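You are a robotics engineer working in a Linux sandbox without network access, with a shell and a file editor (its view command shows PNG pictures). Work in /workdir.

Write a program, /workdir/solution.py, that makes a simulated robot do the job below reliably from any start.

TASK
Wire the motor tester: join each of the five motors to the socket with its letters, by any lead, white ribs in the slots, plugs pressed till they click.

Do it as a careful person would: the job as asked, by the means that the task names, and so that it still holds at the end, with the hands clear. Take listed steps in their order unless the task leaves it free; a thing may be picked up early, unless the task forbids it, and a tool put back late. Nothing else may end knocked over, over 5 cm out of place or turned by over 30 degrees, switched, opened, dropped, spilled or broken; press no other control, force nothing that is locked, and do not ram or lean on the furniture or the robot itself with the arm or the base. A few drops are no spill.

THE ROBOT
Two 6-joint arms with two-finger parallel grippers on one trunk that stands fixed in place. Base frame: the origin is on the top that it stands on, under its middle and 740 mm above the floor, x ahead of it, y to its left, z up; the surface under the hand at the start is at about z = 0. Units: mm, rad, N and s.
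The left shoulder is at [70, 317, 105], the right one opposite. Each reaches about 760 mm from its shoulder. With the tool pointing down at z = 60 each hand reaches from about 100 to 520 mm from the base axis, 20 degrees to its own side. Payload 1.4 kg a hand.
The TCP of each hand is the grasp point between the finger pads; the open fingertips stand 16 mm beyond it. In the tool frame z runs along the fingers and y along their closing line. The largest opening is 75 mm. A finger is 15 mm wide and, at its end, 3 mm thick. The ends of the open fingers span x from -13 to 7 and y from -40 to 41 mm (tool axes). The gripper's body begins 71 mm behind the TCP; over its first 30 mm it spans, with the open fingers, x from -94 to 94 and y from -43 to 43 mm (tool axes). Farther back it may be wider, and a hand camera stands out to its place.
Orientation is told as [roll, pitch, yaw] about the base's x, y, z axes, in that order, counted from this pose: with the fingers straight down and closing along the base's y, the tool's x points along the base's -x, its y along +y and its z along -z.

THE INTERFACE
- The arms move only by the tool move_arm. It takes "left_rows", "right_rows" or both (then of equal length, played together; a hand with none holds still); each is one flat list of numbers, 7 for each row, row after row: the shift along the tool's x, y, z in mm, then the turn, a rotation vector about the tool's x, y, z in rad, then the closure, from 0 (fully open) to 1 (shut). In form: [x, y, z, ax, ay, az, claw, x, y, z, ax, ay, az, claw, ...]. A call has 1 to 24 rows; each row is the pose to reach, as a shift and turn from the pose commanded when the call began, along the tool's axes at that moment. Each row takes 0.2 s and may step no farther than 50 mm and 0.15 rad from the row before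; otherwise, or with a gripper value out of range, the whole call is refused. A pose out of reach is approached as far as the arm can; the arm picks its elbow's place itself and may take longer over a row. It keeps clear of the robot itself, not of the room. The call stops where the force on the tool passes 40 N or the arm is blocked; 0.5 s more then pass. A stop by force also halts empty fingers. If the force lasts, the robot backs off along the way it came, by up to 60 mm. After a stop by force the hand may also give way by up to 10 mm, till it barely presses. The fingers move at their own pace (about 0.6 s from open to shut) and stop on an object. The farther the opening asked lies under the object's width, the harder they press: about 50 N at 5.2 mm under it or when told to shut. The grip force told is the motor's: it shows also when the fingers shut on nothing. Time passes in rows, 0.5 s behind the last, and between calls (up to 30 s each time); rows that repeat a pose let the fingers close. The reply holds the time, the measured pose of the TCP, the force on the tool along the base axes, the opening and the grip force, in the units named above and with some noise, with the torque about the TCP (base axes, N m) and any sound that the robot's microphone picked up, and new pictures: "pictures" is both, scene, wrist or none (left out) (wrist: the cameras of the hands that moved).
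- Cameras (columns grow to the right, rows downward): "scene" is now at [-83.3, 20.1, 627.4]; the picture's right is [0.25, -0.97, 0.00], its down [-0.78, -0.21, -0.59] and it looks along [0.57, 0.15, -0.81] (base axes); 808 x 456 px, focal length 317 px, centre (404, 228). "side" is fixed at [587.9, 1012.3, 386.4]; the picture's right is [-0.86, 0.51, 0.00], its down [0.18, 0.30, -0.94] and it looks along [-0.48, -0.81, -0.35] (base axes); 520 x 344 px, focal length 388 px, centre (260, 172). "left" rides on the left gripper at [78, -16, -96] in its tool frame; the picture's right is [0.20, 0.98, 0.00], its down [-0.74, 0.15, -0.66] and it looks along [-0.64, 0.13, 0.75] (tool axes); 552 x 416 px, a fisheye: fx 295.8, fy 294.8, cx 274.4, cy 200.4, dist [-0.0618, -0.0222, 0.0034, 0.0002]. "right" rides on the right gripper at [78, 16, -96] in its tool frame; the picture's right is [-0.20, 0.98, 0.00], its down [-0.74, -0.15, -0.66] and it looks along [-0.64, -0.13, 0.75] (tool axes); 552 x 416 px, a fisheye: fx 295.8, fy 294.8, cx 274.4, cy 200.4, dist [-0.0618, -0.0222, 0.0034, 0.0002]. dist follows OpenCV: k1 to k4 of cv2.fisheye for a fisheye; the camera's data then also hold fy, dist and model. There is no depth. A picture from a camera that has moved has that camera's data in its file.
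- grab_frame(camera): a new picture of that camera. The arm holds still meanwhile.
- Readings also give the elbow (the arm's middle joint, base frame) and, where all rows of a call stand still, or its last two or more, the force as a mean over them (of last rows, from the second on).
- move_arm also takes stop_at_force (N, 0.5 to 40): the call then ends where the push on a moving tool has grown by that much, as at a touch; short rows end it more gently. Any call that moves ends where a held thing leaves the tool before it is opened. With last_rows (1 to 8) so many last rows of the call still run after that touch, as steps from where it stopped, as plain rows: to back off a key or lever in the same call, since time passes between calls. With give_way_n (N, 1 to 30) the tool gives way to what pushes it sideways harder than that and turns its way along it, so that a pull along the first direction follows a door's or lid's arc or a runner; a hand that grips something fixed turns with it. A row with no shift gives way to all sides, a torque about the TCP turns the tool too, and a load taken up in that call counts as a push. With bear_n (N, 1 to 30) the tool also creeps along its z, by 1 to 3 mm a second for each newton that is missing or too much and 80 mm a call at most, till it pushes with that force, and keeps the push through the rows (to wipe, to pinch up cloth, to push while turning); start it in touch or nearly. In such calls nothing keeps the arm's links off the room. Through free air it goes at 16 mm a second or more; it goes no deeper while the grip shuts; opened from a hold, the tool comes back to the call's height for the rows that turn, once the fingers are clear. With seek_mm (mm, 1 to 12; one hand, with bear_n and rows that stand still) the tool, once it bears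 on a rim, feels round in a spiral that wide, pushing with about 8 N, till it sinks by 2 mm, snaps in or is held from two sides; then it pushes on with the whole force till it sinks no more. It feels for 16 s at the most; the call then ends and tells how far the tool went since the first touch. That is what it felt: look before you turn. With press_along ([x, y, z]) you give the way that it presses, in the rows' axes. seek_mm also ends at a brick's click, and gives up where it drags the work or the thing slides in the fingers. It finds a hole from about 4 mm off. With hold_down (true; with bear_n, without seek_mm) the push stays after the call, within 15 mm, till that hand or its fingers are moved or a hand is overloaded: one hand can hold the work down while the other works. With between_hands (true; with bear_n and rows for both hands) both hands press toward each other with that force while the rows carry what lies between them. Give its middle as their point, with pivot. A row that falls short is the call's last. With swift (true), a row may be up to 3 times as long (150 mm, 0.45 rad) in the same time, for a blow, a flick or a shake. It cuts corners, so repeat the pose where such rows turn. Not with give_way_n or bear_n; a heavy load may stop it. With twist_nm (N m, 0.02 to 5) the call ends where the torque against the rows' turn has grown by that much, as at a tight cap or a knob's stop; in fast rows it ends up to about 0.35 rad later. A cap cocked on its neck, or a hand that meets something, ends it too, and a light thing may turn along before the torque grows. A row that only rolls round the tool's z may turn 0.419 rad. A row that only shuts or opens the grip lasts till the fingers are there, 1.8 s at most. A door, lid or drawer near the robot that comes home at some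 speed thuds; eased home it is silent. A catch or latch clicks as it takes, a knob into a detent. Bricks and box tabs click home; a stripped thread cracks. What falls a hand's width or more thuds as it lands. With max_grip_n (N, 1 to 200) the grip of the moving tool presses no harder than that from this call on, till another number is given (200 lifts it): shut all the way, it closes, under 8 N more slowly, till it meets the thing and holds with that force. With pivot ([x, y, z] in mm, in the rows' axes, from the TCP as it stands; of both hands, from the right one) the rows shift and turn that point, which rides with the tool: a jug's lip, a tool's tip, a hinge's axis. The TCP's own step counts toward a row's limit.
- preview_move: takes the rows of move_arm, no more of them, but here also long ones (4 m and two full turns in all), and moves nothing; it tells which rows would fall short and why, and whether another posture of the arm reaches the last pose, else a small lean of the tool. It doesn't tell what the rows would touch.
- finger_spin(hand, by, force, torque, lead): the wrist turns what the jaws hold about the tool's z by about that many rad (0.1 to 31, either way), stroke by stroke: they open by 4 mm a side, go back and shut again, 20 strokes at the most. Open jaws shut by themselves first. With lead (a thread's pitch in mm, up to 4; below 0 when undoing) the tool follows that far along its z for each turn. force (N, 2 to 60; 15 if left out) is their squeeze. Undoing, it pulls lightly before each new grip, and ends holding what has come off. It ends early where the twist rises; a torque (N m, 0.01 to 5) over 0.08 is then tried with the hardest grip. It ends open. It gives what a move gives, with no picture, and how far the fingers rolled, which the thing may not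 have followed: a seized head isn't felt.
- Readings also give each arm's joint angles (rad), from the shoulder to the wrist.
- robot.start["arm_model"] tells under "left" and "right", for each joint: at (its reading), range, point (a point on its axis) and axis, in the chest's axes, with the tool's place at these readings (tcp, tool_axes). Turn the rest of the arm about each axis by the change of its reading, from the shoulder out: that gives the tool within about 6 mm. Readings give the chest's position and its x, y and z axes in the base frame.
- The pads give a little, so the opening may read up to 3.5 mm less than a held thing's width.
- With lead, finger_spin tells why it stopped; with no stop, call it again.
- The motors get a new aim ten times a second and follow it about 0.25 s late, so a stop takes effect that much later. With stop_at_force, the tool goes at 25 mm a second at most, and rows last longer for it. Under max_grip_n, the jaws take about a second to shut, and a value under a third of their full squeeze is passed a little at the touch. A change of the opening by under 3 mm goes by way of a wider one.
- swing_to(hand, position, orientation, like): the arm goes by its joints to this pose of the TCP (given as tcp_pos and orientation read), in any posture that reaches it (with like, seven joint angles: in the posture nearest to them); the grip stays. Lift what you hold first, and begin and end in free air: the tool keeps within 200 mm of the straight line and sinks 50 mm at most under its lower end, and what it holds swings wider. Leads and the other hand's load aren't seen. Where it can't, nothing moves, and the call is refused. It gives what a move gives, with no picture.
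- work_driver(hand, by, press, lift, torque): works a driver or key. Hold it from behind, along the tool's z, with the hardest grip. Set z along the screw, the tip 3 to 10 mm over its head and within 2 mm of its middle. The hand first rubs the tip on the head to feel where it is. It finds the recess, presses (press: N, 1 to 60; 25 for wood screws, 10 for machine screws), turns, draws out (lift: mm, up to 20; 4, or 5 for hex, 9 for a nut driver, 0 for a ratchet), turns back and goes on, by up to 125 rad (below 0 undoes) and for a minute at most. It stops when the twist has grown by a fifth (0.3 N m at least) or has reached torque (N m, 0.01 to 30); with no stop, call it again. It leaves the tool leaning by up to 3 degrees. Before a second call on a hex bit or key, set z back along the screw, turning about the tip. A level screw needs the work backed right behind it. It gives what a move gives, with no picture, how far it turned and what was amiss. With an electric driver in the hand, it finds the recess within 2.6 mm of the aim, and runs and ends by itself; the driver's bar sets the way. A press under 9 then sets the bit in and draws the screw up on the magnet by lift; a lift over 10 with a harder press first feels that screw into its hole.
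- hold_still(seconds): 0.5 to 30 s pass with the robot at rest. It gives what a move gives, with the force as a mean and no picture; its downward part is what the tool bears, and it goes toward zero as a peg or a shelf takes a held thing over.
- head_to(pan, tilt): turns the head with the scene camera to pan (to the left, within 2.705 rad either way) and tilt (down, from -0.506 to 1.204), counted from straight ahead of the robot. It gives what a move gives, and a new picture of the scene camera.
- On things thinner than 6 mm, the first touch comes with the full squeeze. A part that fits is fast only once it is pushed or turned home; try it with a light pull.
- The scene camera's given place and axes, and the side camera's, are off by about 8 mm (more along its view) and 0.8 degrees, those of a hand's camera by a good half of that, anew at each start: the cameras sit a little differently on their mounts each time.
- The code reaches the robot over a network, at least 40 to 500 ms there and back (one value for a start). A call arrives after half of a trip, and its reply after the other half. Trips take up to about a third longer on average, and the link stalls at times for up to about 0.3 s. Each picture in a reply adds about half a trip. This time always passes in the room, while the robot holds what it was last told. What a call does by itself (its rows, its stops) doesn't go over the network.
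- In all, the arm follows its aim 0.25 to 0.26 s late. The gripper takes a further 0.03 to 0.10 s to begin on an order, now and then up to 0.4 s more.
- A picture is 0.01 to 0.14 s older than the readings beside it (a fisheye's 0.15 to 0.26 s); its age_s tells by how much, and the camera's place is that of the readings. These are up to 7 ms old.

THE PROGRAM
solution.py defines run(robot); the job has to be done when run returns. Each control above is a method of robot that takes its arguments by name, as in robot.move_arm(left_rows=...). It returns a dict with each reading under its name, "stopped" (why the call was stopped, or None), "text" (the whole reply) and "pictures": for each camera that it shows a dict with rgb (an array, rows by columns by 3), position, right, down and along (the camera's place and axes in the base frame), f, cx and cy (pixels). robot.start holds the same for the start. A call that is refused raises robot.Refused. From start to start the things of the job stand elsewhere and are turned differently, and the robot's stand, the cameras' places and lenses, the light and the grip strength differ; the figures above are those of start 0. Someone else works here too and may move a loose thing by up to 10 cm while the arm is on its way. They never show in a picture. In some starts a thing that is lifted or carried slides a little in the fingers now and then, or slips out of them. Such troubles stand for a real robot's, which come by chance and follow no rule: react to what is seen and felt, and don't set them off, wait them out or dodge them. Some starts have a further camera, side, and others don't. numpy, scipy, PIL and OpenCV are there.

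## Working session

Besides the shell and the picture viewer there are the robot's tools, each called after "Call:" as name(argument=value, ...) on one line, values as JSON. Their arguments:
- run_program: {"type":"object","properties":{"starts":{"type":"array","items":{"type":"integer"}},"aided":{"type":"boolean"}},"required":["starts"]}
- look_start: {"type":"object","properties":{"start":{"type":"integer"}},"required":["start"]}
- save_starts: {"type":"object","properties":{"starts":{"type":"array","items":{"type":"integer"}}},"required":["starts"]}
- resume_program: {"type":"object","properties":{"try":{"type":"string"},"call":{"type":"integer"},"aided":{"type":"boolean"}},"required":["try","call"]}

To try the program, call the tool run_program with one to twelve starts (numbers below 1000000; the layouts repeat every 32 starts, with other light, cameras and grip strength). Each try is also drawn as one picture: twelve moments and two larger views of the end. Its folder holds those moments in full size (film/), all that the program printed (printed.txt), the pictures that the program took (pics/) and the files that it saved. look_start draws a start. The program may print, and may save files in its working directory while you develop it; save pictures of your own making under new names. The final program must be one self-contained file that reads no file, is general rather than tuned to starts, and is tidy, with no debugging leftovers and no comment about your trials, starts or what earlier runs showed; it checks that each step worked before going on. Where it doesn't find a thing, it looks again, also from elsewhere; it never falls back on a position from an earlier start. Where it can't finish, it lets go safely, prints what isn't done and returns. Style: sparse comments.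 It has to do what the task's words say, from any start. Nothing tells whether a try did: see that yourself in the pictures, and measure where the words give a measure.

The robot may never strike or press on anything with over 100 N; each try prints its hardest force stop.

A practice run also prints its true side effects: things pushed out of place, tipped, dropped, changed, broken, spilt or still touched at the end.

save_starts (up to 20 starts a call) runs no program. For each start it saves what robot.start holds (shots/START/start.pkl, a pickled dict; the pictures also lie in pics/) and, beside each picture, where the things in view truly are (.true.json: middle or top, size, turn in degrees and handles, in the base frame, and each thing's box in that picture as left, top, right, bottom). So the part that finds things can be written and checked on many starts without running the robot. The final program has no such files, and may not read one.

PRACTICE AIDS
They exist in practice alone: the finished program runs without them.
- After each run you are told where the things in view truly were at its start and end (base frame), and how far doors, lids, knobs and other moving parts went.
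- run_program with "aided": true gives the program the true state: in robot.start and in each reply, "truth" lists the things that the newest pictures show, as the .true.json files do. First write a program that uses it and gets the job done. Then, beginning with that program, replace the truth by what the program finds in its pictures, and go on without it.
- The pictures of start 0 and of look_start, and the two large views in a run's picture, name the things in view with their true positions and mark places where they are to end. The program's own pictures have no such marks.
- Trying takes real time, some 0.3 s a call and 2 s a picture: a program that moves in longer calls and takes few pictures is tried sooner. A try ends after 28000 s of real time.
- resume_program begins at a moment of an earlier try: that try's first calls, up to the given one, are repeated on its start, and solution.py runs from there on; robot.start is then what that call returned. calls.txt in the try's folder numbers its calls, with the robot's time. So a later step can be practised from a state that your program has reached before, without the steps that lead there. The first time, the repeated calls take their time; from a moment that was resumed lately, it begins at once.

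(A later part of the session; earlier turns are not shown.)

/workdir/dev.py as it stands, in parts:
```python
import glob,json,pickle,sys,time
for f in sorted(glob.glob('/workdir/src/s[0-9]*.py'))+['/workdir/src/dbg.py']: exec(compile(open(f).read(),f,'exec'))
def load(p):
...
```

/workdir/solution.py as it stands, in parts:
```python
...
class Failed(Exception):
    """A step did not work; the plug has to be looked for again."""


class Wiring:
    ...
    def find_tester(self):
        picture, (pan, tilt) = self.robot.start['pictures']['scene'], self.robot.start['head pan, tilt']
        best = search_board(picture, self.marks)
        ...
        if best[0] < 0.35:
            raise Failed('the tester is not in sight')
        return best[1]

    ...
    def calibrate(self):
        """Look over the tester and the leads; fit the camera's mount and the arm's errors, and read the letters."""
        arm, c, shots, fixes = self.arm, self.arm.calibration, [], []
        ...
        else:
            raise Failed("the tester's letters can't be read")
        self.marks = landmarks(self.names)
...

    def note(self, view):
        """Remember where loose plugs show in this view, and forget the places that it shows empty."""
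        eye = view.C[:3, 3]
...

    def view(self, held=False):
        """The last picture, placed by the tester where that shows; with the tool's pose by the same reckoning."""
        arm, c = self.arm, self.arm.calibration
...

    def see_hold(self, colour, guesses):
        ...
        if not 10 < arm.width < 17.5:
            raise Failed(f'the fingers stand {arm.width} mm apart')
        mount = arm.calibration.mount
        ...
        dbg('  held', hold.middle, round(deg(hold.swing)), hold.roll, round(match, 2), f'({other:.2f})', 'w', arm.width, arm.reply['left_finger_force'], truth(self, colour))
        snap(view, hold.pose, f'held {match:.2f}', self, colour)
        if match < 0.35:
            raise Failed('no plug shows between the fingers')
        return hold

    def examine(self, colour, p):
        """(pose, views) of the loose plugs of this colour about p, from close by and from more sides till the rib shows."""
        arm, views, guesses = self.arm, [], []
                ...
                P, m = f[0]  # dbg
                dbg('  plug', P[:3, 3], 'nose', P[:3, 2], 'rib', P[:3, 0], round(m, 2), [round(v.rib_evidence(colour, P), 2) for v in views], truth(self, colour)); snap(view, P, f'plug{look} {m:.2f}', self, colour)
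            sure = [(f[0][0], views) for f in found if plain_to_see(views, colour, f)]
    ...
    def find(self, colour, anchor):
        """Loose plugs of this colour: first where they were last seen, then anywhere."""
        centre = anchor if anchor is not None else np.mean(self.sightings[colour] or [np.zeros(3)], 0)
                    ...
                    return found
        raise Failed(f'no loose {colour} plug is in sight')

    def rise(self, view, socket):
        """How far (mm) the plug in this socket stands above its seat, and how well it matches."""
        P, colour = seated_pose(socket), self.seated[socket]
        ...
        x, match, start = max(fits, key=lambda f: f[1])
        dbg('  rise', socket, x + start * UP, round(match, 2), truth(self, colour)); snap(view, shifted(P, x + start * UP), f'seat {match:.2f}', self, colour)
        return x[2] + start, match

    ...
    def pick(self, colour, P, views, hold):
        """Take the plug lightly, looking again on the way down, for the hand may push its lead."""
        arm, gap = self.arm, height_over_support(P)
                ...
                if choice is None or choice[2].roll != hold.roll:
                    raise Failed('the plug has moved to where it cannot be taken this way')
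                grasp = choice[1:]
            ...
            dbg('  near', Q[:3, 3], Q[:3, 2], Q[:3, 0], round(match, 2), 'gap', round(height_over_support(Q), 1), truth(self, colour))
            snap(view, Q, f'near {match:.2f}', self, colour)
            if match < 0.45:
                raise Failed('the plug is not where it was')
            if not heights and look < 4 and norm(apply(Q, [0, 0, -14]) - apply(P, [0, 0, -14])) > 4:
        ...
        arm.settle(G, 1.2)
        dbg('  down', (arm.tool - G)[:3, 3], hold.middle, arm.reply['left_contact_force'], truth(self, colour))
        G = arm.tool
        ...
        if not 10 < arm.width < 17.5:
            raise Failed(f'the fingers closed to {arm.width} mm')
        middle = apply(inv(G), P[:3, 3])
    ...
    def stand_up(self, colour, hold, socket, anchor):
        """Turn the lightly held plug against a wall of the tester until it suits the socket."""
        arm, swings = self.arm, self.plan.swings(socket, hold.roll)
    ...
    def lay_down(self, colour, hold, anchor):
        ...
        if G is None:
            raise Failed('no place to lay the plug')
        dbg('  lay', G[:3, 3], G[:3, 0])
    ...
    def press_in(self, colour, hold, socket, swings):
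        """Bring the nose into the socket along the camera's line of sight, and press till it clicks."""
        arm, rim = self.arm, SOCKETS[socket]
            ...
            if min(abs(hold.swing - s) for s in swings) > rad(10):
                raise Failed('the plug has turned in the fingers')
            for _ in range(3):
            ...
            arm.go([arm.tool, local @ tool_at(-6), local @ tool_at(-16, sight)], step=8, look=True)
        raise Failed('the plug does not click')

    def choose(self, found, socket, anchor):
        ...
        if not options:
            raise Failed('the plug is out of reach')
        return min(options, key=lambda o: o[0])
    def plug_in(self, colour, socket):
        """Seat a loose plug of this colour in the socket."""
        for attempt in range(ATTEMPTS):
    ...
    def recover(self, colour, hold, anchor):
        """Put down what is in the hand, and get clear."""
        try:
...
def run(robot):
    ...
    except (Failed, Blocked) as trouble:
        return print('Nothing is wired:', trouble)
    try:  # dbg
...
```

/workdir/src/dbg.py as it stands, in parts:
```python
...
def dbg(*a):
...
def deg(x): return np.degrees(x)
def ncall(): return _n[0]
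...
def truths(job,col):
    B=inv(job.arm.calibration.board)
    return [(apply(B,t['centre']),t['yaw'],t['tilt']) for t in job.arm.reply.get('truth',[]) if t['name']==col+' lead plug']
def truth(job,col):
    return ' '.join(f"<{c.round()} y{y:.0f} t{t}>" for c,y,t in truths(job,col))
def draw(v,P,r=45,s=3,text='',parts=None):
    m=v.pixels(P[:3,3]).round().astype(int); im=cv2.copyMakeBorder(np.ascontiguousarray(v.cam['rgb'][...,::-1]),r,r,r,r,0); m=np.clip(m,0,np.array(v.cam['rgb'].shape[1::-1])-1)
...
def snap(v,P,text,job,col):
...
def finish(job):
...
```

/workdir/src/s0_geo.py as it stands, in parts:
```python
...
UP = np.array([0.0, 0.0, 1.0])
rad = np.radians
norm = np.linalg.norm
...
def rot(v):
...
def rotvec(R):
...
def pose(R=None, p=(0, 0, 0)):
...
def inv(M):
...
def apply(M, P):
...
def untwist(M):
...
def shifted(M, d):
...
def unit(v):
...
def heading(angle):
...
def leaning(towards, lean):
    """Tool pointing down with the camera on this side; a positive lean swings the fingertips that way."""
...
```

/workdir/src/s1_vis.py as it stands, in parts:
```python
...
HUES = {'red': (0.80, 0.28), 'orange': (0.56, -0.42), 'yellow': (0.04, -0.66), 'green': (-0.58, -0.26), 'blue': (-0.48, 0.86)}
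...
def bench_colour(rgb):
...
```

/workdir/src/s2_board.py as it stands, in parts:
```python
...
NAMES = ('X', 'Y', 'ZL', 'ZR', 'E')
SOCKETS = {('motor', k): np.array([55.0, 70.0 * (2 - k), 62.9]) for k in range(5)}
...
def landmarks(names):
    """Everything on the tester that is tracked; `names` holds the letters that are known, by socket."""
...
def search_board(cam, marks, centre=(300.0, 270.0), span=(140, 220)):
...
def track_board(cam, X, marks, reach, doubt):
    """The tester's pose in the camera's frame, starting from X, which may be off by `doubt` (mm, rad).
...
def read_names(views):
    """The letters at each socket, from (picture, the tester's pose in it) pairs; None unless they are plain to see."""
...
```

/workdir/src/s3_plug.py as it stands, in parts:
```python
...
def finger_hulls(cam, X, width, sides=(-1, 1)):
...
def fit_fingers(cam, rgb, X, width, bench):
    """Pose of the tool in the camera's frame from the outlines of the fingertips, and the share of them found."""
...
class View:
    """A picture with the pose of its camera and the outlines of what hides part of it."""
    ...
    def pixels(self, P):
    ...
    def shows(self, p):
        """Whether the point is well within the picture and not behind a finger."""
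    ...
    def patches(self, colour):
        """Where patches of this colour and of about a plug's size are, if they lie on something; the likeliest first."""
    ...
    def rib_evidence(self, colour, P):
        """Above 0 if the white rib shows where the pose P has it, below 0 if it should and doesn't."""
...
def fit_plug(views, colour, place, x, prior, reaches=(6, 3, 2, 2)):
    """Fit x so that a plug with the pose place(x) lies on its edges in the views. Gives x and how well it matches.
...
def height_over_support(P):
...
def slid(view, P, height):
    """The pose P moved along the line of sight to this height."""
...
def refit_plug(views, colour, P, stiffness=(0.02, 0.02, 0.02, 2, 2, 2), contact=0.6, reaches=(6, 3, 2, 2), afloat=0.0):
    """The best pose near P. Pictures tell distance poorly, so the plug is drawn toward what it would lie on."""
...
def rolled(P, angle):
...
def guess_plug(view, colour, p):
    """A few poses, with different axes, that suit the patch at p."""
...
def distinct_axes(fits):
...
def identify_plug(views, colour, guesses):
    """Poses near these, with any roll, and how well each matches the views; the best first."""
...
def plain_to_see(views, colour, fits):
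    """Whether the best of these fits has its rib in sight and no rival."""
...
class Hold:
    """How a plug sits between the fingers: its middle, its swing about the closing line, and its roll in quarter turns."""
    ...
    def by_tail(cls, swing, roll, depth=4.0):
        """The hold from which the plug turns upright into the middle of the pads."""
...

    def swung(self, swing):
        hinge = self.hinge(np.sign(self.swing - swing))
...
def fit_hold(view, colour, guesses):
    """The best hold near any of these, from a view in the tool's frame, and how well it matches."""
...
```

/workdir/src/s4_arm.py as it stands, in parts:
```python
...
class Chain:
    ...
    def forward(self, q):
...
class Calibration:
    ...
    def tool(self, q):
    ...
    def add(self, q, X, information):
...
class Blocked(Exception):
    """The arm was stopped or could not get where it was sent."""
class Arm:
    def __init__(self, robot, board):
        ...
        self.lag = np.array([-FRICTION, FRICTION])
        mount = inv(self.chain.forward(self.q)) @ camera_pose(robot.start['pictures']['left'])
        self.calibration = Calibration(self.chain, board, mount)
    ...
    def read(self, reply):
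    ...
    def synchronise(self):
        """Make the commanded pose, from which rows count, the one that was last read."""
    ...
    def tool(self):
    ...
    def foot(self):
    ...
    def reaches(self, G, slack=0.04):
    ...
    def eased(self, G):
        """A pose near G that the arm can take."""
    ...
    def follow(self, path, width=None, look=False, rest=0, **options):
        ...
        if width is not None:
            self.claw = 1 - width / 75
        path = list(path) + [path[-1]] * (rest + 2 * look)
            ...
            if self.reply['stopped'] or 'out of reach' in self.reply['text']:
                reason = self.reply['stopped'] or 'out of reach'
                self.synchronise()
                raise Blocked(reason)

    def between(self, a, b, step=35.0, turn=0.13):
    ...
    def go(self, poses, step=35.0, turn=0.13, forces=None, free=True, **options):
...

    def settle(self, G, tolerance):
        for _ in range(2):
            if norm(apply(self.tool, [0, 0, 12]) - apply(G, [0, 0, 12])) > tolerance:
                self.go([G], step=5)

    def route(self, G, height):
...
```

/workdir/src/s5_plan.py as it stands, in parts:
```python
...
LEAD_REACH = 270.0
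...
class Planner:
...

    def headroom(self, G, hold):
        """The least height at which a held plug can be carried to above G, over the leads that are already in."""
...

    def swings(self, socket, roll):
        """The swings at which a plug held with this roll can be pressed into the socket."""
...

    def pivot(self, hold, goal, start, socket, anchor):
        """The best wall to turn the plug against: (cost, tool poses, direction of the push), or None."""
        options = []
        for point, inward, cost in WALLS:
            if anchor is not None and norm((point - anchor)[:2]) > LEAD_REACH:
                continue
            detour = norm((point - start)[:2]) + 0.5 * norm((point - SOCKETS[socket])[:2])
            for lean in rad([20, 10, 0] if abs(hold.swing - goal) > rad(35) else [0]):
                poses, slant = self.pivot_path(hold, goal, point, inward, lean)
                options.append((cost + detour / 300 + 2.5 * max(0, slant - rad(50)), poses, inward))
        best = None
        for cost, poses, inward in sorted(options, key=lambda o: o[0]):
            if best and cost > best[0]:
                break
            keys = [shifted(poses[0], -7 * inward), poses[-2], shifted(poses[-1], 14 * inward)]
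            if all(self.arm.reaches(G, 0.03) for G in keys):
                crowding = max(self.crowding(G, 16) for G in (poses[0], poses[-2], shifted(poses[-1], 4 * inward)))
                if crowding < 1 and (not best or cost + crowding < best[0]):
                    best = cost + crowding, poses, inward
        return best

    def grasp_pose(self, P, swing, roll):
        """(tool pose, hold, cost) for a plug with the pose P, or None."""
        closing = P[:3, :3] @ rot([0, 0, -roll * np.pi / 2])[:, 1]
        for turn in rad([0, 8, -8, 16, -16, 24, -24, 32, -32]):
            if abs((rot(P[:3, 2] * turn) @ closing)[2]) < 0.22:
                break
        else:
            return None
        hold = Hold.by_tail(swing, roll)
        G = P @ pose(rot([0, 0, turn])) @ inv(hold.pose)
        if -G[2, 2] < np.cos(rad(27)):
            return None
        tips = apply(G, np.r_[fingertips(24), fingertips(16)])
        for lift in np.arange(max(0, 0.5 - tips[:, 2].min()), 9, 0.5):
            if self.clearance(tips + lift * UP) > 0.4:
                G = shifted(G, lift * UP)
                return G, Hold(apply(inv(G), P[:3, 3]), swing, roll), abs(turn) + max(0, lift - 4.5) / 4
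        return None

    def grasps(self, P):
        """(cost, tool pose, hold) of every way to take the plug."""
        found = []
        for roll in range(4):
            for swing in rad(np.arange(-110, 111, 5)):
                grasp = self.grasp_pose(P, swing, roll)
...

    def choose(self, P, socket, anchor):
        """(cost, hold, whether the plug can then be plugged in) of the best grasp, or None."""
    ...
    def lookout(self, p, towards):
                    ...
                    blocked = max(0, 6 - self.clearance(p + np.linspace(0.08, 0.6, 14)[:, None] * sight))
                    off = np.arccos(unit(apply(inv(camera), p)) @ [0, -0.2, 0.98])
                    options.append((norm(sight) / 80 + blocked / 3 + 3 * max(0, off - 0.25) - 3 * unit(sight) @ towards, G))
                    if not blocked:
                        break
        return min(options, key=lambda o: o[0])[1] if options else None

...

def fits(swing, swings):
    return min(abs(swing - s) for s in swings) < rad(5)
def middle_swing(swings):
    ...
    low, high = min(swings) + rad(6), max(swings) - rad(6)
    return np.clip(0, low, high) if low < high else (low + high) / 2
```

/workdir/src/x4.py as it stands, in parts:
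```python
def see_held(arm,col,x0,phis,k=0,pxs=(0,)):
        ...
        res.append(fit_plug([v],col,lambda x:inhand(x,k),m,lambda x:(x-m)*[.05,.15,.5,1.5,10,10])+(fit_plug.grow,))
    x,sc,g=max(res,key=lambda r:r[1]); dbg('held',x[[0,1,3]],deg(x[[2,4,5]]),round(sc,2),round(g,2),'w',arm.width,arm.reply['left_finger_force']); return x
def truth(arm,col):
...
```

View /workdir/v/a.png

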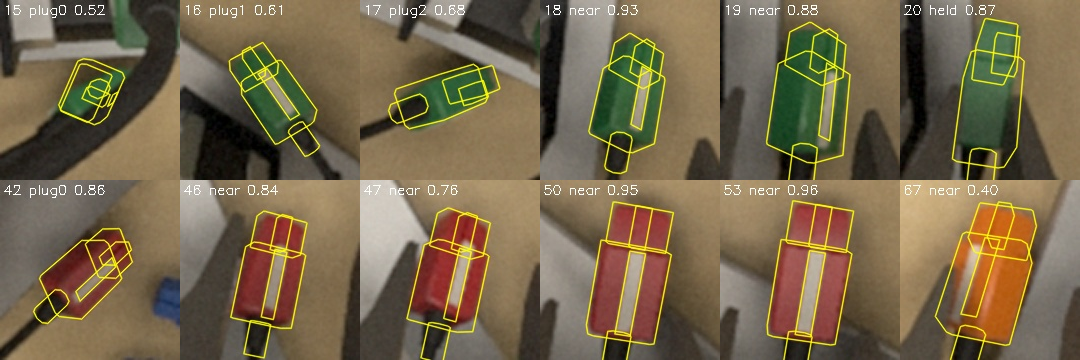

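```bash
cd /workdir; cp -r src src_024; python3 - <<'E'
import re
p='src/s5_plan.py'; s=open(p).read()
# headroom -> tangle
a=s.index("    def headroom"); b=s.index("    def swings")
s=s[:a]+'''    def tangle(self, G):
        """0..1: how deep the hand reaches in among the leads that are plugged in."""
        P, depth = apply(G, hand(16)), 0.0
        for colour in set(self.seated.values()):
            ends = [SOCKETS[s][:2] for s, c in self.seated.items() if c == colour]
            gap = norm(P[:, None, :2] - np.linspace(ends[0], ends[-1], 8), axis=-1).min(1)
            depth = max(depth, (np.clip((45 - gap) / 30, 0, 1) * np.clip((185 - P[:, 2]) / 60, 0, 1)).max())
        return depth

'''+s[b:]
a=s.index("    def pivot(self"); b=s.index("    def choose")
s=s[:a]+'''    def pivot(self, hold, goal, start, socket, anchor):
        """The best wall to turn the plug against: (cost, (point, direction of the push, lean)), or None."""
        options = []
        for point, inward, cost in WALLS:
            if anchor is not None and norm((point - anchor)[:2]) > LEAD_REACH:
                continue
            detour = norm((point - start)[:2]) + 0.5 * norm((point - SOCKETS[socket])[:2])
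            for lean in rad([20, 10, 0] if abs(hold.swing - goal) > rad(35) else [0]):
                poses, slant = self.pivot_path(hold, goal, point, inward, lean)
                options.append((cost + detour / 300 + 2.5 * max(0, slant - rad(50)), poses, (point, inward, lean)))
        best = None
        for cost, poses, wall in sorted(options, key=lambda o: o[0]):
            if best and cost > best[0]:
                break
            keys = [shifted(poses[0], -9 * wall[1]), poses[-2], shifted(poses[-1], 12 * wall[1])]
            if all(self.arm.reaches(G, 0.03) for G in keys):
                crowding = max(self.crowding(G, 16) for G in (poses[0], poses[-2], shifted(poses[-1], 4 * wall[1])))
                cost += crowding + 0.8 * self.tangle(poses[-1])
                if crowding < 1 and (not best or cost < best[0]):
                    best = cost, wall
        return best

    def grasp_pose(self, P, swing, roll):
        """(tool pose, hold, cost) for a plug with the pose P, or None."""
        closing = P[:3, :3] @ rot([0, 0, -roll * np.pi / 2])[:, 1]
        turn = min(rad([0, 4, -4, 8, -8]), key=lambda t: max(0.15, abs((rot(P[:3, 2] * t) @ closing)[2])) + 0.2 * abs(t))
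        G = P @ pose(rot([0, 0, turn])) @ inv(Hold.by_tail(swing, roll).pose)
        if -G[2, 2] < np.cos(rad(45)):
            return None
        tips = apply(G, np.r_[fingertips(24), fingertips(16)])
        for lift in np.arange(max(0, 0.2 - tips[:, 2].min()), 8, 0.5):
            if self.clearance(tips + lift * UP) > 0.1:
                G = shifted(G, lift * UP)
                return G, Hold(apply(inv(G), P[:3, 3]), swing, roll), max(0, lift - 4) / 3
        return None

    def grasps(self, P):
        """(cost, tool pose, hold) of every way to take the plug. At a small swing the palm would push on its lead."""
        found = []
        for roll in range(4):
            for swing in rad(np.arange(-110, 111, 5)):
                grasp = self.grasp_pose(P, swing, roll)
                if grasp is None:
                    continue
                G, hold, cost = grasp
                crowding = self.crowding(G, 26)
                if crowding < 1 and self.arm.reaches(G, 0.05) and self.arm.reaches(shifted(G, 30 * way_out(G)), 0.02):
                    steep = max(0, np.arccos(-G[2, 2]) - rad(20))
                    awkward = min(2 * max(0, rad(65) - abs(swing)), 1.2) + 0.8 * max(0, abs(swing) - rad(65))
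                    found.append((cost + crowding + self.tangle(G) + awkward + 1.5 * steep + 0.4 * (roll % 2), G, hold))
        return sorted(found, key=lambda g: g[0])

'''+s[b:]
s=s.replace('''                    off = np.arccos(unit(apply(inv(camera), p)) @ [0, -0.2, 0.98])
                    options.append((norm(sight) / 80 + blocked / 3 + 3 * max(0, off - 0.25) - 3 * unit(sight) @ towards, G))
                    if not blocked:
                        break
''','''                    off = np.arccos(unit(apply(inv(camera), p)) @ unit([0, -0.2, 1]))
                    risk = 2 * self.tangle(G) + 2 * self.crowding(G, 70)
                    options.append((norm(sight) / 80 + blocked / 3 + 3 * max(0, off - 0.25) + risk - 3 * unit(sight) @ towards, G))
                    if not blocked and not risk:
                        break
''')
s=s.replace('''def fits(swing, swings):''','''def way_out(G):
    """The steepest way up from a grasp along which neither finger meets the plug."""
    return unit(UP - G[2, 1] * G[:3, 1])


def fits(swing, swings):''')
s=s.replace("    return np.clip(0, low, high) if","    return np.clip(rad(2), low, high) if")
open(p,'w').write(s)

p='src/s4_arm.py'; s=open(p).read()
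s=s.replace("self.claw = 1 - width / 75","self.claw = 1 - min(width, 75) / 75")
s=s.replace('''                reason = self.reply['stopped'] or 'out of reach'
                self.synchronise()
                raise Blocked(reason)
''','''                stopped, picture = self.reply['stopped'], self.picture
                short = norm((self.chain.forward(self.q) - self.chain.forward(self.command))[:3, 3])
                dbg('  short', short, stopped, self.tool[:3, 3])
                self.synchronise()
                self.picture = picture
                if stopped or short > 18:
                    raise Blocked(stopped or 'out of reach')
''')
open(p,'w').write(s)

p='src/s3_plug.py'; s=open(p).read()
s=s.replace('''    def swung(self, swing):''','''    def nearby(self, slides=(0, -4, 4), swings=(0, -0.25, 0.25)):
        """Holds into which this one may have slipped."""
        return ([Hold(self.middle + [d, 0, 0], self.swing, self.roll) for d in slides]
                + [self.swung(self.swing + s) for s in swings if s])

    def swung(self, swing):''')
open(p,'w').write(s)
E
cat > src/s6_job.py <<'E'
# ---------------------------------------------------------------- the job
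LIGHT_GRIP, FIRM_GRIP = 3, 40
CLEAR_HEIGHT = 195.0
ATTEMPTS = 9
SURVEY = [((-45, 80, 150), 180), ((-45, -100, 150), 160), ((-70, -260, 140), 130), ((-70, 260, 140), 215), ((-20, 0, 130), 180)]
SEARCH = [((-10, 270, 150), 270), ((-10, -270, 150), 90), ((-110, 300, 150), 200), ((-110, -300, 150), 140), ((-45, 0, 190), 180),
          ((90, 110, 190), 200), ((90, -110, 190), 160), ((-150, 200, 150), 270), ((-150, -200, 150), 90)]
END_SOCKETS = {1: ('motor', 0), -1: ('motor', 4)}


class Failed(Exception):
    """A step did not work; the plug has to be looked for again."""


class Wiring:
    def __init__(self, robot):
        self.robot, self.marks = robot, landmarks({})
        self.seated, self.sightings, self.bench = {}, {colour: [] for colour in HUES}, None
        self.laid, self.hold = [], None
        self.arm = Arm(robot, self.find_tester())
        self.plan = Planner(self.arm, self.seated)
        self.calibrate()

    # ---- seeing
    def find_tester(self):
        picture, (pan, tilt) = self.robot.start['pictures']['scene'], self.robot.start['head pan, tilt']
        best = search_board(picture, self.marks)
        for turn in (0.25, 0.5, -0.2):
            if best[0] > 0.7:
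                break
            best = max(best, search_board(self.robot.head_to(pan=pan + turn, tilt=tilt)['pictures']['scene'], self.marks),
                       key=lambda b: b[0])
        if best[0] < 0.35:
            raise Failed('the tester is not in sight')
        return best[1]

    def visit(self, place, angle, **options):
        G = self.arm.eased(pose(leaning(heading(rad(angle)), 0), place))
        self.arm.travel(G, CLEAR_HEIGHT if self.seated else 145, look=True, **options)

    def calibrate(self):
        """Look over the tester and the leads; fit the camera's mount and the arm's errors, and read the letters."""
        arm, c, shots, fixes = self.arm, self.arm.calibration, [], []
        for place, angle in SURVEY:
            self.visit(place, angle, width=30)
            shots.append((arm.q, arm.picture))
        colours = [b for b in (bench_colour(p['rgb']) for _, p in shots) if b is not None]
        self.bench = np.median(colours, 0)
        X, share = fit_fingers(arm.picture, np.max([p['rgb'] for _, p in shots], 0), inv(c.mount), arm.width, self.bench)
        if share > 0.5:
            c.first_mount = c.mount = inv(X)
        dbg('fingers', share, c.mount[:3, 3], self.bench)
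        for k in [0, 1, 4, 2, 3] + list(range(5, 5 + len(SEARCH))):
            if k >= len(shots):
                self.visit(*SEARCH[(k - 1) % len(SEARCH)])
                shots.append((arm.q, arm.picture))
            q, picture = shots[k]
            reach, doubt = (30, (15, 0.07)) if len(fixes) < 2 else (12, (6, 0.03))
            fix = track_board(picture, inv(c.tool(q) @ c.mount), self.marks, reach, doubt)
            dbg('  cal', k, fix and fix[2], fix and untwist(inv(c.tool(q) @ c.mount) @ inv(fix[0])) * [1, 1, 1, 57, 57, 57])
            if fix and fix[2] >= 6:
                c.add(q, *fix[:2])
                fixes.append((picture, fix[0]))
            self.names = read_names(fixes) if k >= 3 and k != 4 and len(fixes) >= 3 else None
            if self.names:
                break
        else:
            raise Failed("the tester's letters can't be read")
        self.marks = landmarks(self.names)
        for q, picture in shots:
            self.note(View(picture, c.tool(q) @ c.mount, self.bench, finger_hulls(picture, inv(c.mount), arm.width)))

    def sockets_of(self, colour):
        return [s for s, c in self.seated.items() if c == colour]

    def note(self, view):
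        """Remember where loose plugs show in this view, and forget the places that it shows empty."""
        eye = view.C[:3, 3]
        for colour, places in self.sightings.items():
            taken = view.pixels(np.array([seated_pose(s)[:3, 3] + 5 * UP for s in self.sockets_of(colour)]).reshape(-1, 3))
            if len(taken) == 2:
                places.clear()
                continue
            found = [p for p in view.patches(colour) if abs(p[0]) < 300 and abs(p[1]) < 440 and p[1] > self.arm.foot[1] - 490
                     and not (norm(taken - view.pixels(p), axis=1) < 14 * view.cam['f'] / norm(p - eye)).any()]
            kept = [o for o in places if all(norm(o - p) > 24 for p in found) and not (view.shows(o) and norm(o - eye) < 330)]
            places[:] = found + kept

    def view(self, held=False):
        """The last picture, placed by the tester where that shows; with the tool's pose by the same reckoning."""
        arm, c = self.arm, self.arm.calibration
        C = arm.tool @ c.mount
        fix = track_board(arm.picture, inv(C), self.marks, 4, (1.5, 0.008)) or track_board(arm.picture, inv(C), self.marks, 9, (4, 0.02))
        dbg('   fix', fix and fix[2], fix and untwist(inv(C) @ inv(fix[0])) * [1, 1, 1, 57, 57, 57], 'call', ncall())
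        if fix and fix[2] >= 4:
            c.add(arm.q, *fix[:2])
        self.seen_tool = inv(fix[0]) @ inv(c.mount) if fix else arm.tool
        view = View(arm.picture, arm.tool @ c.mount, self.bench, finger_hulls(arm.picture, inv(c.mount), arm.width))
        if not held:
            self.note(view)
        return view

    def see_hold(self, colour, guesses):
        """How the plug sits in the fingers in the last picture."""
        arm = self.arm
        if not 10 < arm.width < 17.5:
            raise Failed(f'the fingers stand {arm.width} mm apart')
        mount = arm.calibration.mount
        view = View(arm.picture, mount, self.bench, finger_hulls(arm.picture, inv(mount), arm.width, (-1,)))
        hold, match = fit_hold(view, colour, guesses)
        if match < 0.7:
            wider = fit_hold(view, colour, guesses[0].nearby((-8, 8), (-1.0, -0.6, 0.6, 1.0)))
            hold, match = wider if wider[1] > match + 0.03 else (hold, match)
        dbg('  held', hold.middle, round(deg(hold.swing)), hold.roll, round(match, 2), 'w', arm.width, arm.reply['left_finger_force'], truth(self, colour), true_hold(self, colour))
        snap(view, hold.pose, f'held {match:.2f}', self, colour)
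        if match < 0.35:
            raise Failed('no plug shows between the fingers')
        self.hold = hold
        return hold

    def examine(self, colour, p):
        """(pose, views) of the loose plugs of this colour about p, from close by and from more sides till the rib shows."""
        arm, views, guesses = self.arm, [], []
        outward = np.sign(p[1]) if p[0] > -60 else np.sign(arm.foot[1] - p[1])
        towards = first = unit([-1, 0.3 * outward, 0]) if p[0] > -60 else unit(arm.foot - p * [1, 1, 0])
        for look in range(3):
            G = self.plan.lookout(p, towards)
            if G is None:
                break
            near = norm((G - arm.tool)[:2, 3]) < 60 and G[:3, 0] @ arm.tool[:3, 0] > 0.85 or not self.seated
            arm.travel(G, max(G[2, 3] + 30, 120) if near else CLEAR_HEIGHT, width=70, look=True)
            self.sightings[colour] = [o for o in self.sightings[colour] if norm(o - p) > 30]
            before = list(self.sightings[colour])
            view = self.view()
            spots = [o for o in self.sightings[colour] if not any(o is b for b in before) and norm(o - p) < (45 if views else 130)]
            spots = sorted(spots, key=lambda o: norm(o - p))[:1 if views else 2]
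            if not spots and not views:
                dbg('  nothing at', p, truth(self, colour))
                break
            views = [view] + views if spots else views
            found = [identify_plug(views, colour, guess_plug(view, colour, o) + guesses) for o in spots]
            for f in found:  # dbg
                P, m = f[0]  # dbg
                dbg('  plug', P[:3, 3], 'nose', P[:3, 2], 'rib', P[:3, 0], round(m, 2), [round(v.rib_evidence(colour, P), 2) for v in views], truth(self, colour)); snap(view, P, f'plug{look} {m:.2f}', self, colour)
            sure = [(f[0][0], views) for f in found if plain_to_see(views, colour, f)]
            if sure:
                return sure
            if found:
                P, match = found[0][0]
                p, guesses = P[:3, 3], distinct_axes(found[0])
            if match < 0.3:
                break
            if look == 2 and match > 0.5:
                return [(P, views)]
            if match < 0.6:
                views, guesses = views[1:], []
            towards = rot([0, 0, -outward * rad((70, -70, 0)[look])]) @ first
        self.sightings[colour] = [o for o in self.sightings[colour] if norm(o - p) > 30]
        return []

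    def find(self, colour, anchor):
        """Loose plugs of this colour: first where they were last seen, then anywhere."""
        centre = anchor if anchor is not None else np.mean(self.sightings[colour] or [np.zeros(3)], 0)
        for place in [None] + sorted(SEARCH, key=lambda s: norm((s[0] - centre)[:2])):
            if place:
                self.visit(*place, width=70)
                self.view()
            for _ in range(3):
                likely = [p for p in self.sightings[colour] if anchor is None or norm(p - anchor) < 380]
                found = likely and self.examine(colour, likely[0])
                if found:
                    return found
        raise Failed(f'no loose {colour} plug is in sight')

    def rise(self, view, socket):
        """How far (mm) the plug in this socket stands above its seat, and how well it matches."""
        P, colour = seated_pose(socket), self.seated[socket]
        fits = [fit_plug([view], colour, lambda x: shifted(P, x + start * UP), np.zeros(3), lambda x: x * [2, 2, 0.05]) + (start,)
                for start in (0, 5)]
        x, match, start = max(fits, key=lambda f: f[1])
        dbg('  rise', socket, x + start * UP, round(match, 2), truth(self, colour)); snap(view, shifted(P, x + start * UP), f'seat {match:.2f}', self, colour)
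        return x[2] + start, match

    # ---- handling
    def follow_plug(self, colour, P, afloat):
        """The pose, in the last picture, of the plug that was at P."""
        view = self.view()
        spots = [o for o in view.patches(colour) if norm(o - P[:3, 3]) < 30]

        def best(starts):
            return max((refit_plug([view], colour, S, (0.05, 0.05, 0.05, 10, 10, 14), 2.0, afloat=afloat) for S in starts),
                       key=lambda f: f[1])
        Q, match = best([P] + [slid(view, pose(P[:3, :3], o), P[2, 3]) for o in spots])
        if match < 0.8 and spots:
            turned = [pose(P[:3, :3] @ rot(sign * 0.35 * e), spots[0]) for e in np.eye(3) for sign in (1, -1)]
            Q, match = max((Q, match + 0.03), best(slid(view, S, P[2, 3] - 2) for S in turned), key=lambda f: f[1])
        dbg('  near', Q[:3, 3], Q[:3, 2], Q[:3, 0], round(match, 2), 'gap', round(height_over_support(Q), 1), truth(self, colour))
        snap(view, Q, f'near {match:.2f}', self, colour)
        if match < 0.45:
            raise Failed('the plug is not where it was')
        return Q

    def pick(self, colour, P, views, hold):
        """Take the plug lightly, looking again on the way down, for the hand may push its lead."""
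        arm, gap = self.arm, height_over_support(P)
        afloat = gap if gap > 4 and len(views) > 1 else 0.0
        heights = [36, 12]
        for look in range(6):
            grasp = self.plan.grasp_pose(P, hold.swing, hold.roll)
            if look or grasp is None:
                grasp = min([g for g in self.plan.grasps(P, [hold.roll])], default=[None] * 3,
                            key=lambda g: g[0] + 1.5 * norm(rotvec(g[1][:3, :3].T @ arm.tool[:3, :3])))[1:]
            G, hold = grasp[:2]
            if G is None or look and G[:3, 0] @ arm.tool[:3, 0] < 0.7:
                raise Failed('the plug has moved to where it cannot be taken this way')
            if not heights:
                break
            above = shifted(G, heights.pop(0) * way_out(G))
            if look == 0:
                arm.travel(above, max(above[2, 3] + 35, arm.tool[2, 3]), width=40, look=True)
            else:
                arm.go([above], step=10, width=32, look=True)
            Q = self.follow_plug(colour, P, afloat)
            if not heights and look < 3 and norm(apply(Q, [0, 0, -14]) - apply(P, [0, 0, -14])) > 4:
                heights = [8]
            P = Q
        self.sightings[colour].insert(0, P[:3, 3])
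        low = shifted(G, -1.0 * UP)
        arm.go([low], step=5, width=28, free=False)
        arm.settle(low, 1.8, free=False)
        dbg('  down', (arm.tool - G)[:3, 3], hold.middle, round(deg(hold.swing)), 'axis', G[:3, 2], arm.reply['left_contact_force'], truth(self, colour))
        if norm((arm.tool - G)[:3, 3]) > 6:
            raise Failed('something is in the way of the hand')
        arm.grip(0, max_grip_n=LIGHT_GRIP)
        if arm.width > 17.5:
            dbg('  stalled', arm.width)
            arm.go([shifted(arm.tool, 1.5 * UP)], free=False)
            arm.grip(0)
        if not 10 < arm.width < 17.5:
            raise Failed(f'the fingers closed to {arm.width} mm')
        G = arm.tool
        middle = apply(inv(G), P[:3, 3])
        arm.go([arm.eased(shifted(G, 35 * UP))], step=12, look=True)
        self.sightings[colour] = [o for o in self.sightings[colour] if norm(o - P[:3, 3]) > 24]
        roll = hold.roll
        if abs(arm.width + 0.5 - hold.width) > 1.8:
            turned = {(roll + k) % 4: rolled(P, k * np.pi / 2) for k in (-1, 1)}
            roll = max(turned, key=lambda r: sum(v.rib_evidence(colour, turned[r]) for v in views)
                       + 0.5 * (G @ Hold(middle, hold.swing, r).pose)[:3, 0] @ P[:3, 0])
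        return self.see_hold(colour, Hold(middle, hold.swing, roll).nearby())

    def stand_up(self, colour, hold, socket, anchor):
        """Turn the lightly held plug against a wall of the tester until it suits the socket."""
        arm, swings = self.arm, self.plan.swings(socket, hold.roll)
        for _ in range(3):
            if not swings or fits(hold.swing, swings):
                break
            goal = middle_swing(swings)
            pivot = self.plan.pivot(hold, goal, arm.tool[:3, 3], socket, anchor)
            if pivot is None:
                break
            wall, inward = pivot[1], pivot[1][1]
            start = shifted(self.plan.pivot_path(hold, goal, *wall)[0][0], -9 * inward + 4 * UP)
            dbg('  pivot', round(pivot[0], 2), start[:3, 3], inward, 'goal', round(deg(goal)), deg(np.array(swings))[[0, -1]])
            near = norm((start - arm.tool)[:2, 3]) < 40 and start[:3, 0] @ arm.tool[:3, 0] > 0.8
            arm.travel(start, 0 if near else CLEAR_HEIGHT, look=True)
            self.view(held=True)
            before, hold = hold, self.see_hold(colour, hold.nearby())
            if (hold.swing - goal) * (before.swing - goal) < 0:
                continue
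            poses, push = self.plan.pivot_path(hold, goal, *wall)[0], 1.2
            arm.go([shifted(poses[0], -4 * inward)] + poses, step=5, turn=0.08, forces=[0 * inward] + [push * inward] * len(poses), rest=1)
            while push < 4.5 and (poses[-1] - arm.tool)[:3, 3] @ inward > 1.2:
                dbg('  push', push, (arm.tool - poses[-1])[:3, 3], truth(self, colour))
                push += 0.8
                arm.go(poses[-1:], step=5, forces=[push * inward], rest=1)
            dbg('  wall', push, (arm.tool - poses[-1])[:3, 3], deg(rotvec(poses[-1][:3, :3].T @ arm.tool[:3, :3])), truth(self, colour))
            away = shifted(poses[-1], -7 * inward)
            arm.go([away, arm.eased(shifted(away, 35 * UP))], step=[8, 20], look=True)
            turned = [hold.swung(goal + (hold.swing - goal) * t) for t in (0, -0.15, 0.2, 0.5)]
            hold = self.see_hold(colour, [g for h in turned for g in h.nearby(swings=())])
        return hold, swings

    def lay_down(self, colour, hold, anchor):
        arm = self.arm
        avoid = [p for c, places in self.sightings.items() if c != colour for p in places[:2]] + self.laid[-3:]
        G = self.plan.resting_place(hold, anchor, avoid)
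        if G is None:
            raise Failed('no place to lay the plug')
        dbg('  lay', G[:3, 3], G[:3, 0])
        arm.travel(shifted(G, 12 * UP), CLEAR_HEIGHT)
        arm.go([G], step=6, free=False)
        self.laid.append(apply(G, hold.middle))
        self.sightings[colour].insert(0, self.laid[-1])
        self.let_go()

    def let_go(self):
        arm, self.hold = self.arm, None
        arm.grip(max(arm.width + 2, 28), max_grip_n=FIRM_GRIP)
        G = arm.tool
        arm.go([shifted(G, 25 * way_out(G)), arm.eased(shifted(G, 70 * way_out(G)))], step=[12, 25], look=True)
        return self.view()

    def press(self, poses, forces):
        """Push the held plug through these poses; whether it clicked."""
        arm, clicks = self.arm, self.arm.sounds.count('snap')
        arm.go(poses, step=4, forces=np.outer(forces, -UP), rest=1)
        if arm.sounds.count('snap') == clicks:
            arm.go(poses[-1:], step=4, forces=[-21 * UP], rest=1)
        return arm.sounds.count('snap') > clicks

    def press_in(self, colour, hold, socket, swings):
        """Bring the nose into the socket along the camera's line of sight, and press till it clicks."""
        arm, rim, depth = self.arm, SOCKETS[socket], hold.middle[2]

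        def tool_at(depth, sight=UP):
            swing = np.clip(hold.swing, min(swings), max(swings))
            R = SOCKET_AXES @ Hold(hold.middle, swing, hold.roll).pose[:3, :3].T
            return pose(R, rim - sight * depth / sight[2] - R @ hold.nose)

        def measure():
            self.view(held=True)
            eye = arm.calibration.mount[:3, 3]
            middle = eye + (hold.middle - eye) * (depth - eye[2]) / (hold.middle[2] - eye[2])
            return self.see_hold(colour, Hold(middle, hold.swing, hold.roll).nearby())
        sight = unit(tool_at(0)[:3, :3] @ (arm.calibration.mount[:3, 3] - hold.nose))
        arm.grip(0, max_grip_n=FIRM_GRIP)
        hover = tool_at(-18, sight)
        if not self.sockets_of(colour):
            # The free plug is set down nearer to the robot, so that it comes to lie with its rib up.
            aside = arm.eased(shifted(hover, [-35, 15 * np.sign(rim[1]), 8]))
            arm.go(arm.route(aside, CLEAR_HEIGHT) + [aside, hover], look=True)
        else:
            arm.travel(hover, CLEAR_HEIGHT, look=True)
        for attempt in range(3):
            hold = measure()
            if min(abs(hold.swing - s) for s in swings) > rad(10):
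                raise Failed('the plug has turned in the fingers')
            for _ in range(3):
                arm.go([arm.tool @ inv(self.seen_tool) @ tool_at(-7, sight)], step=6, look=True)
                hold = measure()
                eye = (self.seen_tool @ arm.calibration.mount)[:3, 3]
                d = apply(self.seen_tool, hold.nose) - eye
                miss = eye + d * (rim[2] - eye[2]) / d[2] - rim
                dbg('  miss', miss, 'nose', eye + d - rim)
                if norm(miss) < 1.3:
                    break
            local = arm.tool @ inv(self.seen_tool)
            over = sight * [1, 1, 0] / -sight[2] * 1.5
            poses = [tool_at(-1, sight), tool_at(3.5, sight), shifted(tool_at(5), over), tool_at(9), tool_at(10)]
            clicked = self.press([local @ G for G in poses], [0, 1, 6, 11, 15])
            reached = rim[2] - apply(inv(local) @ arm.tool, hold.nose)[2]
            dbg('  pressed', clicked, apply(inv(local) @ arm.tool, hold.nose) - rim, arm.reply['left_contact_force'], truth(self, colour))
            if clicked:
                self.seated[socket] = colour
                self.sightings[colour] = [rim * [1, 1, 0] + [-15, 55 * np.sign(rim[1]), 15]]
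                arm.go([arm.tool], forces=[-3 * UP], step=8)
                if self.rise(self.let_go(), socket)[1] < 0.25:
                    self.doubts += 1
                return
            if reached < 8:
                depth -= np.clip(reached - 2, -4, 4)
            arm.go([arm.tool, local @ tool_at(-7), local @ tool_at(-18, sight)], step=8, look=True)
        raise Failed('the plug does not click')

    def take_hold(self, socket, swing):
        """Grip the plug that stands in this socket; the fingers come in from behind, under the arch of its lead."""
        arm, hold = self.arm, Hold.by_tail(swing, 0)
        G = seated_pose(socket) @ inv(hold.pose)
        arm.travel(arm.eased(shifted(G, [12, 0, 26])), CLEAR_HEIGHT, width=34, look=True)
        if self.rise(self.view(), socket)[1] < 0.25:
            del self.seated[socket]
            raise Failed('the plug is no longer in its socket')
        local = arm.tool @ inv(self.seen_tool)
        arm.go([local @ shifted(G, 18 * UP), local @ G], step=8, width=28)
        arm.settle(local @ G, 1.5)
        hold = Hold(apply(inv(arm.tool) @ local, seated_pose(socket)[:3, 3]), swing, 0)
        arm.grip(0, max_grip_n=FIRM_GRIP)
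        if not 13.5 < arm.width < 17.5:
            raise Failed(f'the fingers closed to {arm.width} mm')
        return hold

    def move(self, socket, target):
        """Pull the plug out of one socket and press it into another."""
        arm, colour = self.arm, self.seated[socket]
        here, there = self.plan.swings(socket, 0), self.plan.swings(target, 0)
        if not here or not there:
            raise Failed('the socket is out of reach')
        hold = self.take_hold(socket, middle_swing([s for s in here if fits(s, there)] or here))
        G, pops = arm.tool, arm.sounds.count('pop')
        del self.seated[socket]
        self.hold = hold
        try:
            arm.go([shifted(G, 3 * UP), shifted(G, 14 * UP), shifted(G, 35 * UP)], step=[6, 6, 12], forces=[12 * UP, 6 * UP, 0 * UP], look=True)
        finally:
            self.doubts -= arm.sounds.count('pop') > pops
        self.press_in(colour, self.see_hold(colour, hold.nearby()), target, there)

    def twisted(self, colour, P, side):
        """Whether, with this plug in the end socket on that side, the lead's other plug would hang over the tester."""
        others = [o - P[:3, 3] for o in self.sightings[colour] if 25 < norm(o - P[:3, 3]) < 150]
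        return bool(others) and min(others, key=norm) @ P[:3, 1] * side < 0

    def plug_in(self, colour, socket):
        """Seat a loose plug of this colour in the socket."""
        anchor = next((SOCKETS[s] for s in self.sockets_of(colour)), None)
        found, side = self.find(colour, anchor), np.sign(SOCKETS[socket][1]) * (anchor is None)
        if all(self.twisted(colour, P, side) for P, _ in found):
            P = found[0][0]
            found += self.examine(colour, min((o for o in self.sightings[colour] if norm(o - P[:3, 3]) > 25), key=lambda o: norm(o - P[:3, 3])))
        options = [(self.plan.choose(P, socket, anchor), P, views) for P, views in found]
        options = [(choice[0] + 3 * self.twisted(colour, P, side), *choice[1:], P, views) for choice, P, views in options if choice]
        if not options:
            raise Failed('the plug is out of reach')
        cost, planned, usable, P, views = min(options, key=lambda o: o[0])
        dbg('  grasp', round(cost, 2), round(deg(planned.swing)), planned.roll, usable)
        hold = self.pick(colour, P, views, planned)
        hold, swings = self.stand_up(colour, hold, socket, anchor)
        if not swings or not fits(hold.swing, swings):
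            raise Failed('the plug is held the wrong way')
        self.press_in(colour, hold, socket, swings)

    def recover(self, colour):
        """Put down what is in the hand, and get clear."""
        try:
            if self.hold and 10 < self.arm.width < 17.5:
                anchor = next((SOCKETS[s] for s in self.sockets_of(colour)), None)
                return self.lay_down(colour, self.hold, anchor)
        except (Failed, Blocked):
            pass
        try:
            self.let_go()
        except Blocked:
            pass

    def review(self):
        """Find the plugs that were heard to come loose: those that are out, and those that only need pressing."""
        seen = {}
        for y in (100, 0, -100):
            self.visit((-20, y, 170), 180, width=70)
            view = self.view()
            for socket in self.seated:
                if abs(SOCKETS[socket][1] - y) < 80:
                    seen[socket] = max(seen.get(socket, (0, 0)), self.rise(view, socket), key=lambda f: f[1])
        for socket in sorted(seen, key=lambda s: (seen[s][1] > 0.25, -seen[s][0])):
            if seen[socket][1] < 0.25:
                del self.seated[socket]
                self.doubts -= 1
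            elif self.doubts + self.arm.sounds.count('pop') > 0:
                self.take_hold(socket, middle_swing(self.plan.swings(socket, 0) or [0]))
                self.doubts -= self.press([shifted(self.arm.tool, -3 * UP)], [14])
                self.arm.go([self.arm.tool], forces=[-3 * UP], step=8)
                self.let_go()
        self.doubts = -self.arm.sounds.count('pop')

    def join(self, colour, motor, box, side):
        """Take the next step toward joining the motor to the box.

        The first plug waits in the motor at the end of the row, for only there does the second come to lie in the open.
        """
        held = self.sockets_of(colour)
        ends = [s for s in (END_SOCKETS[side], END_SOCKETS[-side]) if self.seated.get(s, colour) == colour
                and norm(SOCKETS[s] - SOCKETS[box]) < LEAD_REACH]
        waiting = motor if motor in END_SOCKETS.values() or not ends else ends[0]
        if len(held) == 2:
            self.move(*(s for s in held if s not in (motor, box)), *(s for s in (motor, box) if s not in held))
        elif held and self.setbacks >= 2:
            self.setbacks = 0
            self.move(held[0], waiting)
        else:
            self.plug_in(colour, waiting if not held else motor if box in held else box)

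    def assign(self):
        """(colour, motor, box, side) for each motor: the inner ones first, with the leads that lie farthest back."""
        for place in sorted(SEARCH, key=lambda s: s[0][0]):
            if all(self.sightings.values()):
                break
            self.visit(*place)
            self.view()
        places = {colour: np.array(seen[:2] or [np.zeros(3)]) for colour, seen in self.sightings.items()}
        dbg({c: np.round(s).tolist() for c, s in self.sightings.items()}, 'foot', self.arm.foot)
        pairs = [[s for s in SOCKETS if self.names[s] == name] for name in NAMES]
        jobs = []
        for motor, box in sorted(pairs, key=lambda p: (p[0] in END_SOCKETS.values(), abs(SOCKETS[p[1]][1]), SOCKETS[p[1]][1])):
            side = int(np.sign(SOCKETS[motor if motor in END_SOCKETS.values() else box][1])) or 1
            colour = max(places, key=lambda c: 500 * side * np.sign(places[c][0, 1]) + places[c][:, 0].max())
            if places.pop(colour)[:, 0].max() > 150 and not jobs:
                side = -side
            jobs.append((colour, motor, box, side))
        return jobs

    def wire(self):
        """Join all motors; gives the letters of those that are not joined."""
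        jobs, self.doubts, self.setbacks = self.assign(), 0, 0
        failures = {job: 0 for job in jobs}

        def open_jobs():
            return [job for job in jobs if set(self.sockets_of(job[0])) != set(job[1:3])]
        while True:
            job = next((job for job in open_jobs() if failures[job] < ATTEMPTS), None)
            dbg('==', job, self.seated and list(self.sockets_of(job and job[0])), 't', self.arm.reply['clock'], 'call', ncall())
            try:
                if self.doubts + self.arm.sounds.count('pop') > 0:
                    self.review()
                elif job:
                    self.join(*job)
                    self.setbacks = 0
                else:
                    return [self.names[job[1]] for job in open_jobs()]
            except (Failed, Blocked) as trouble:
                job = job or jobs[-1]
                print(f'{self.names[job[1]]}, {job[0]} lead: {trouble}')
                dbg('  !!', trouble)
                failures[job] += 1
                self.setbacks += 1
                self.recover(job[0])
                if sum(failures.values()) > 4 * ATTEMPTS:
                    return [self.names[job[1]] for job in open_jobs()]

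    def park(self):
        self.arm.travel(self.arm.eased(pose(leaning([-1, -1], 0), (-40, 290, 240))), 240)


def run(robot):
    try:
        job = Wiring(robot)
    except (Failed, Blocked) as trouble:
        return print('Nothing is wired:', trouble)
    try:  # dbg
        print('open', job.wire())
        job.park()
    except TimeUp: pass  # dbg
    except Exception: import traceback; dbg(traceback.format_exc()); print('CRASH')  # dbg
    finish(job)  # dbg
E
python3 - <<'E'
p='/workdir/src/s5_plan.py'; s=open(p).read()
s=s.replace("def grasps(self, P):","def grasps(self, P, rolls=range(4)):").replace("        for roll in range(4):\n            for swing in rad(np.arange(-110","        for roll in rolls:\n            for swing in rad(np.arange(-110")
open(p,'w').write(s)
p='/workdir/src/s4_arm.py'; s=open(p).read()
s=s.replace("def settle(self, G, tolerance):","def settle(self, G, tolerance, free=True):").replace("self.go([G], step=5)\n","self.go([G], step=5, free=free)\n")
open(p,'w').write(s)
p='/workdir/src/dbg.py'; s=open(p).read()
s=s.replace("""    B=inv(job.arm.calibration.board)
""","""    B=inv(pose(None,np.r_[np.round((job.arm.calibration.board[:2,3]-[297,270])/50)*50+[297,270],0]))
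""")
s=s.replace("def draw(","""def true_hold(job,col):
    T=[apply(inv(job.arm.tool),t[0]) for t in truths(job,col)]
    return 'T'+str(min(T,key=norm).round()) if T else ''
def draw(""",1)
open(p,'w').write(s)
E
cat t10.py
```

```text
from dev import *
for k in [int(a) for a in sys.argv[1:]]:
    arm,pl,B=fake(k); t=time.time(); o=[]
    TP=true_plugs(k,B)
    for (c,cen),P in sorted(TP.items(),key=lambda a:a[0]):
        if any(c2==c and Q[0,3]>P[0,3]+5 for (c2,_),Q in TP.items()): continue
        s=('motor',0) if c=='green' else ('box',1) if P[1,3]>0 else ('box',3)
        r=pl.choose(P,s,None); lk=pl.lookout(P[:3,3],unit(arm.foot-P[:3,3]))
        v=unit((lk@arm.calibration.mount)[:3,3]-P[:3,3])
        pv=r and r[2] and pl.pivot(r[1],0,P[:3,3],s,None)
        o.append(f"{c[:2]}:{r and (round(float(r[0]),1),round(deg(r[1].swing)),r[1].roll,r[2])} w{pv and pv[1][-1][:2,3].round()} lk{deg(np.arccos(v[2])):.0f}")
    sw=[]
    for s in SOCKETS:
        a=[pl.swings(s,r) for r in range(4)]
        sw.append(''.join(str(r) for r in range(4) if a[r])+(f"[{deg(min(a[0])):.0f},{deg(max(a[0])):.0f}]" if a[0] and (len(a[0])<9) else ''))
    print(k,B[:2,3].round(),' '.join(sw),'\n    ',' '.join(o),round(time.time()-t))
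```

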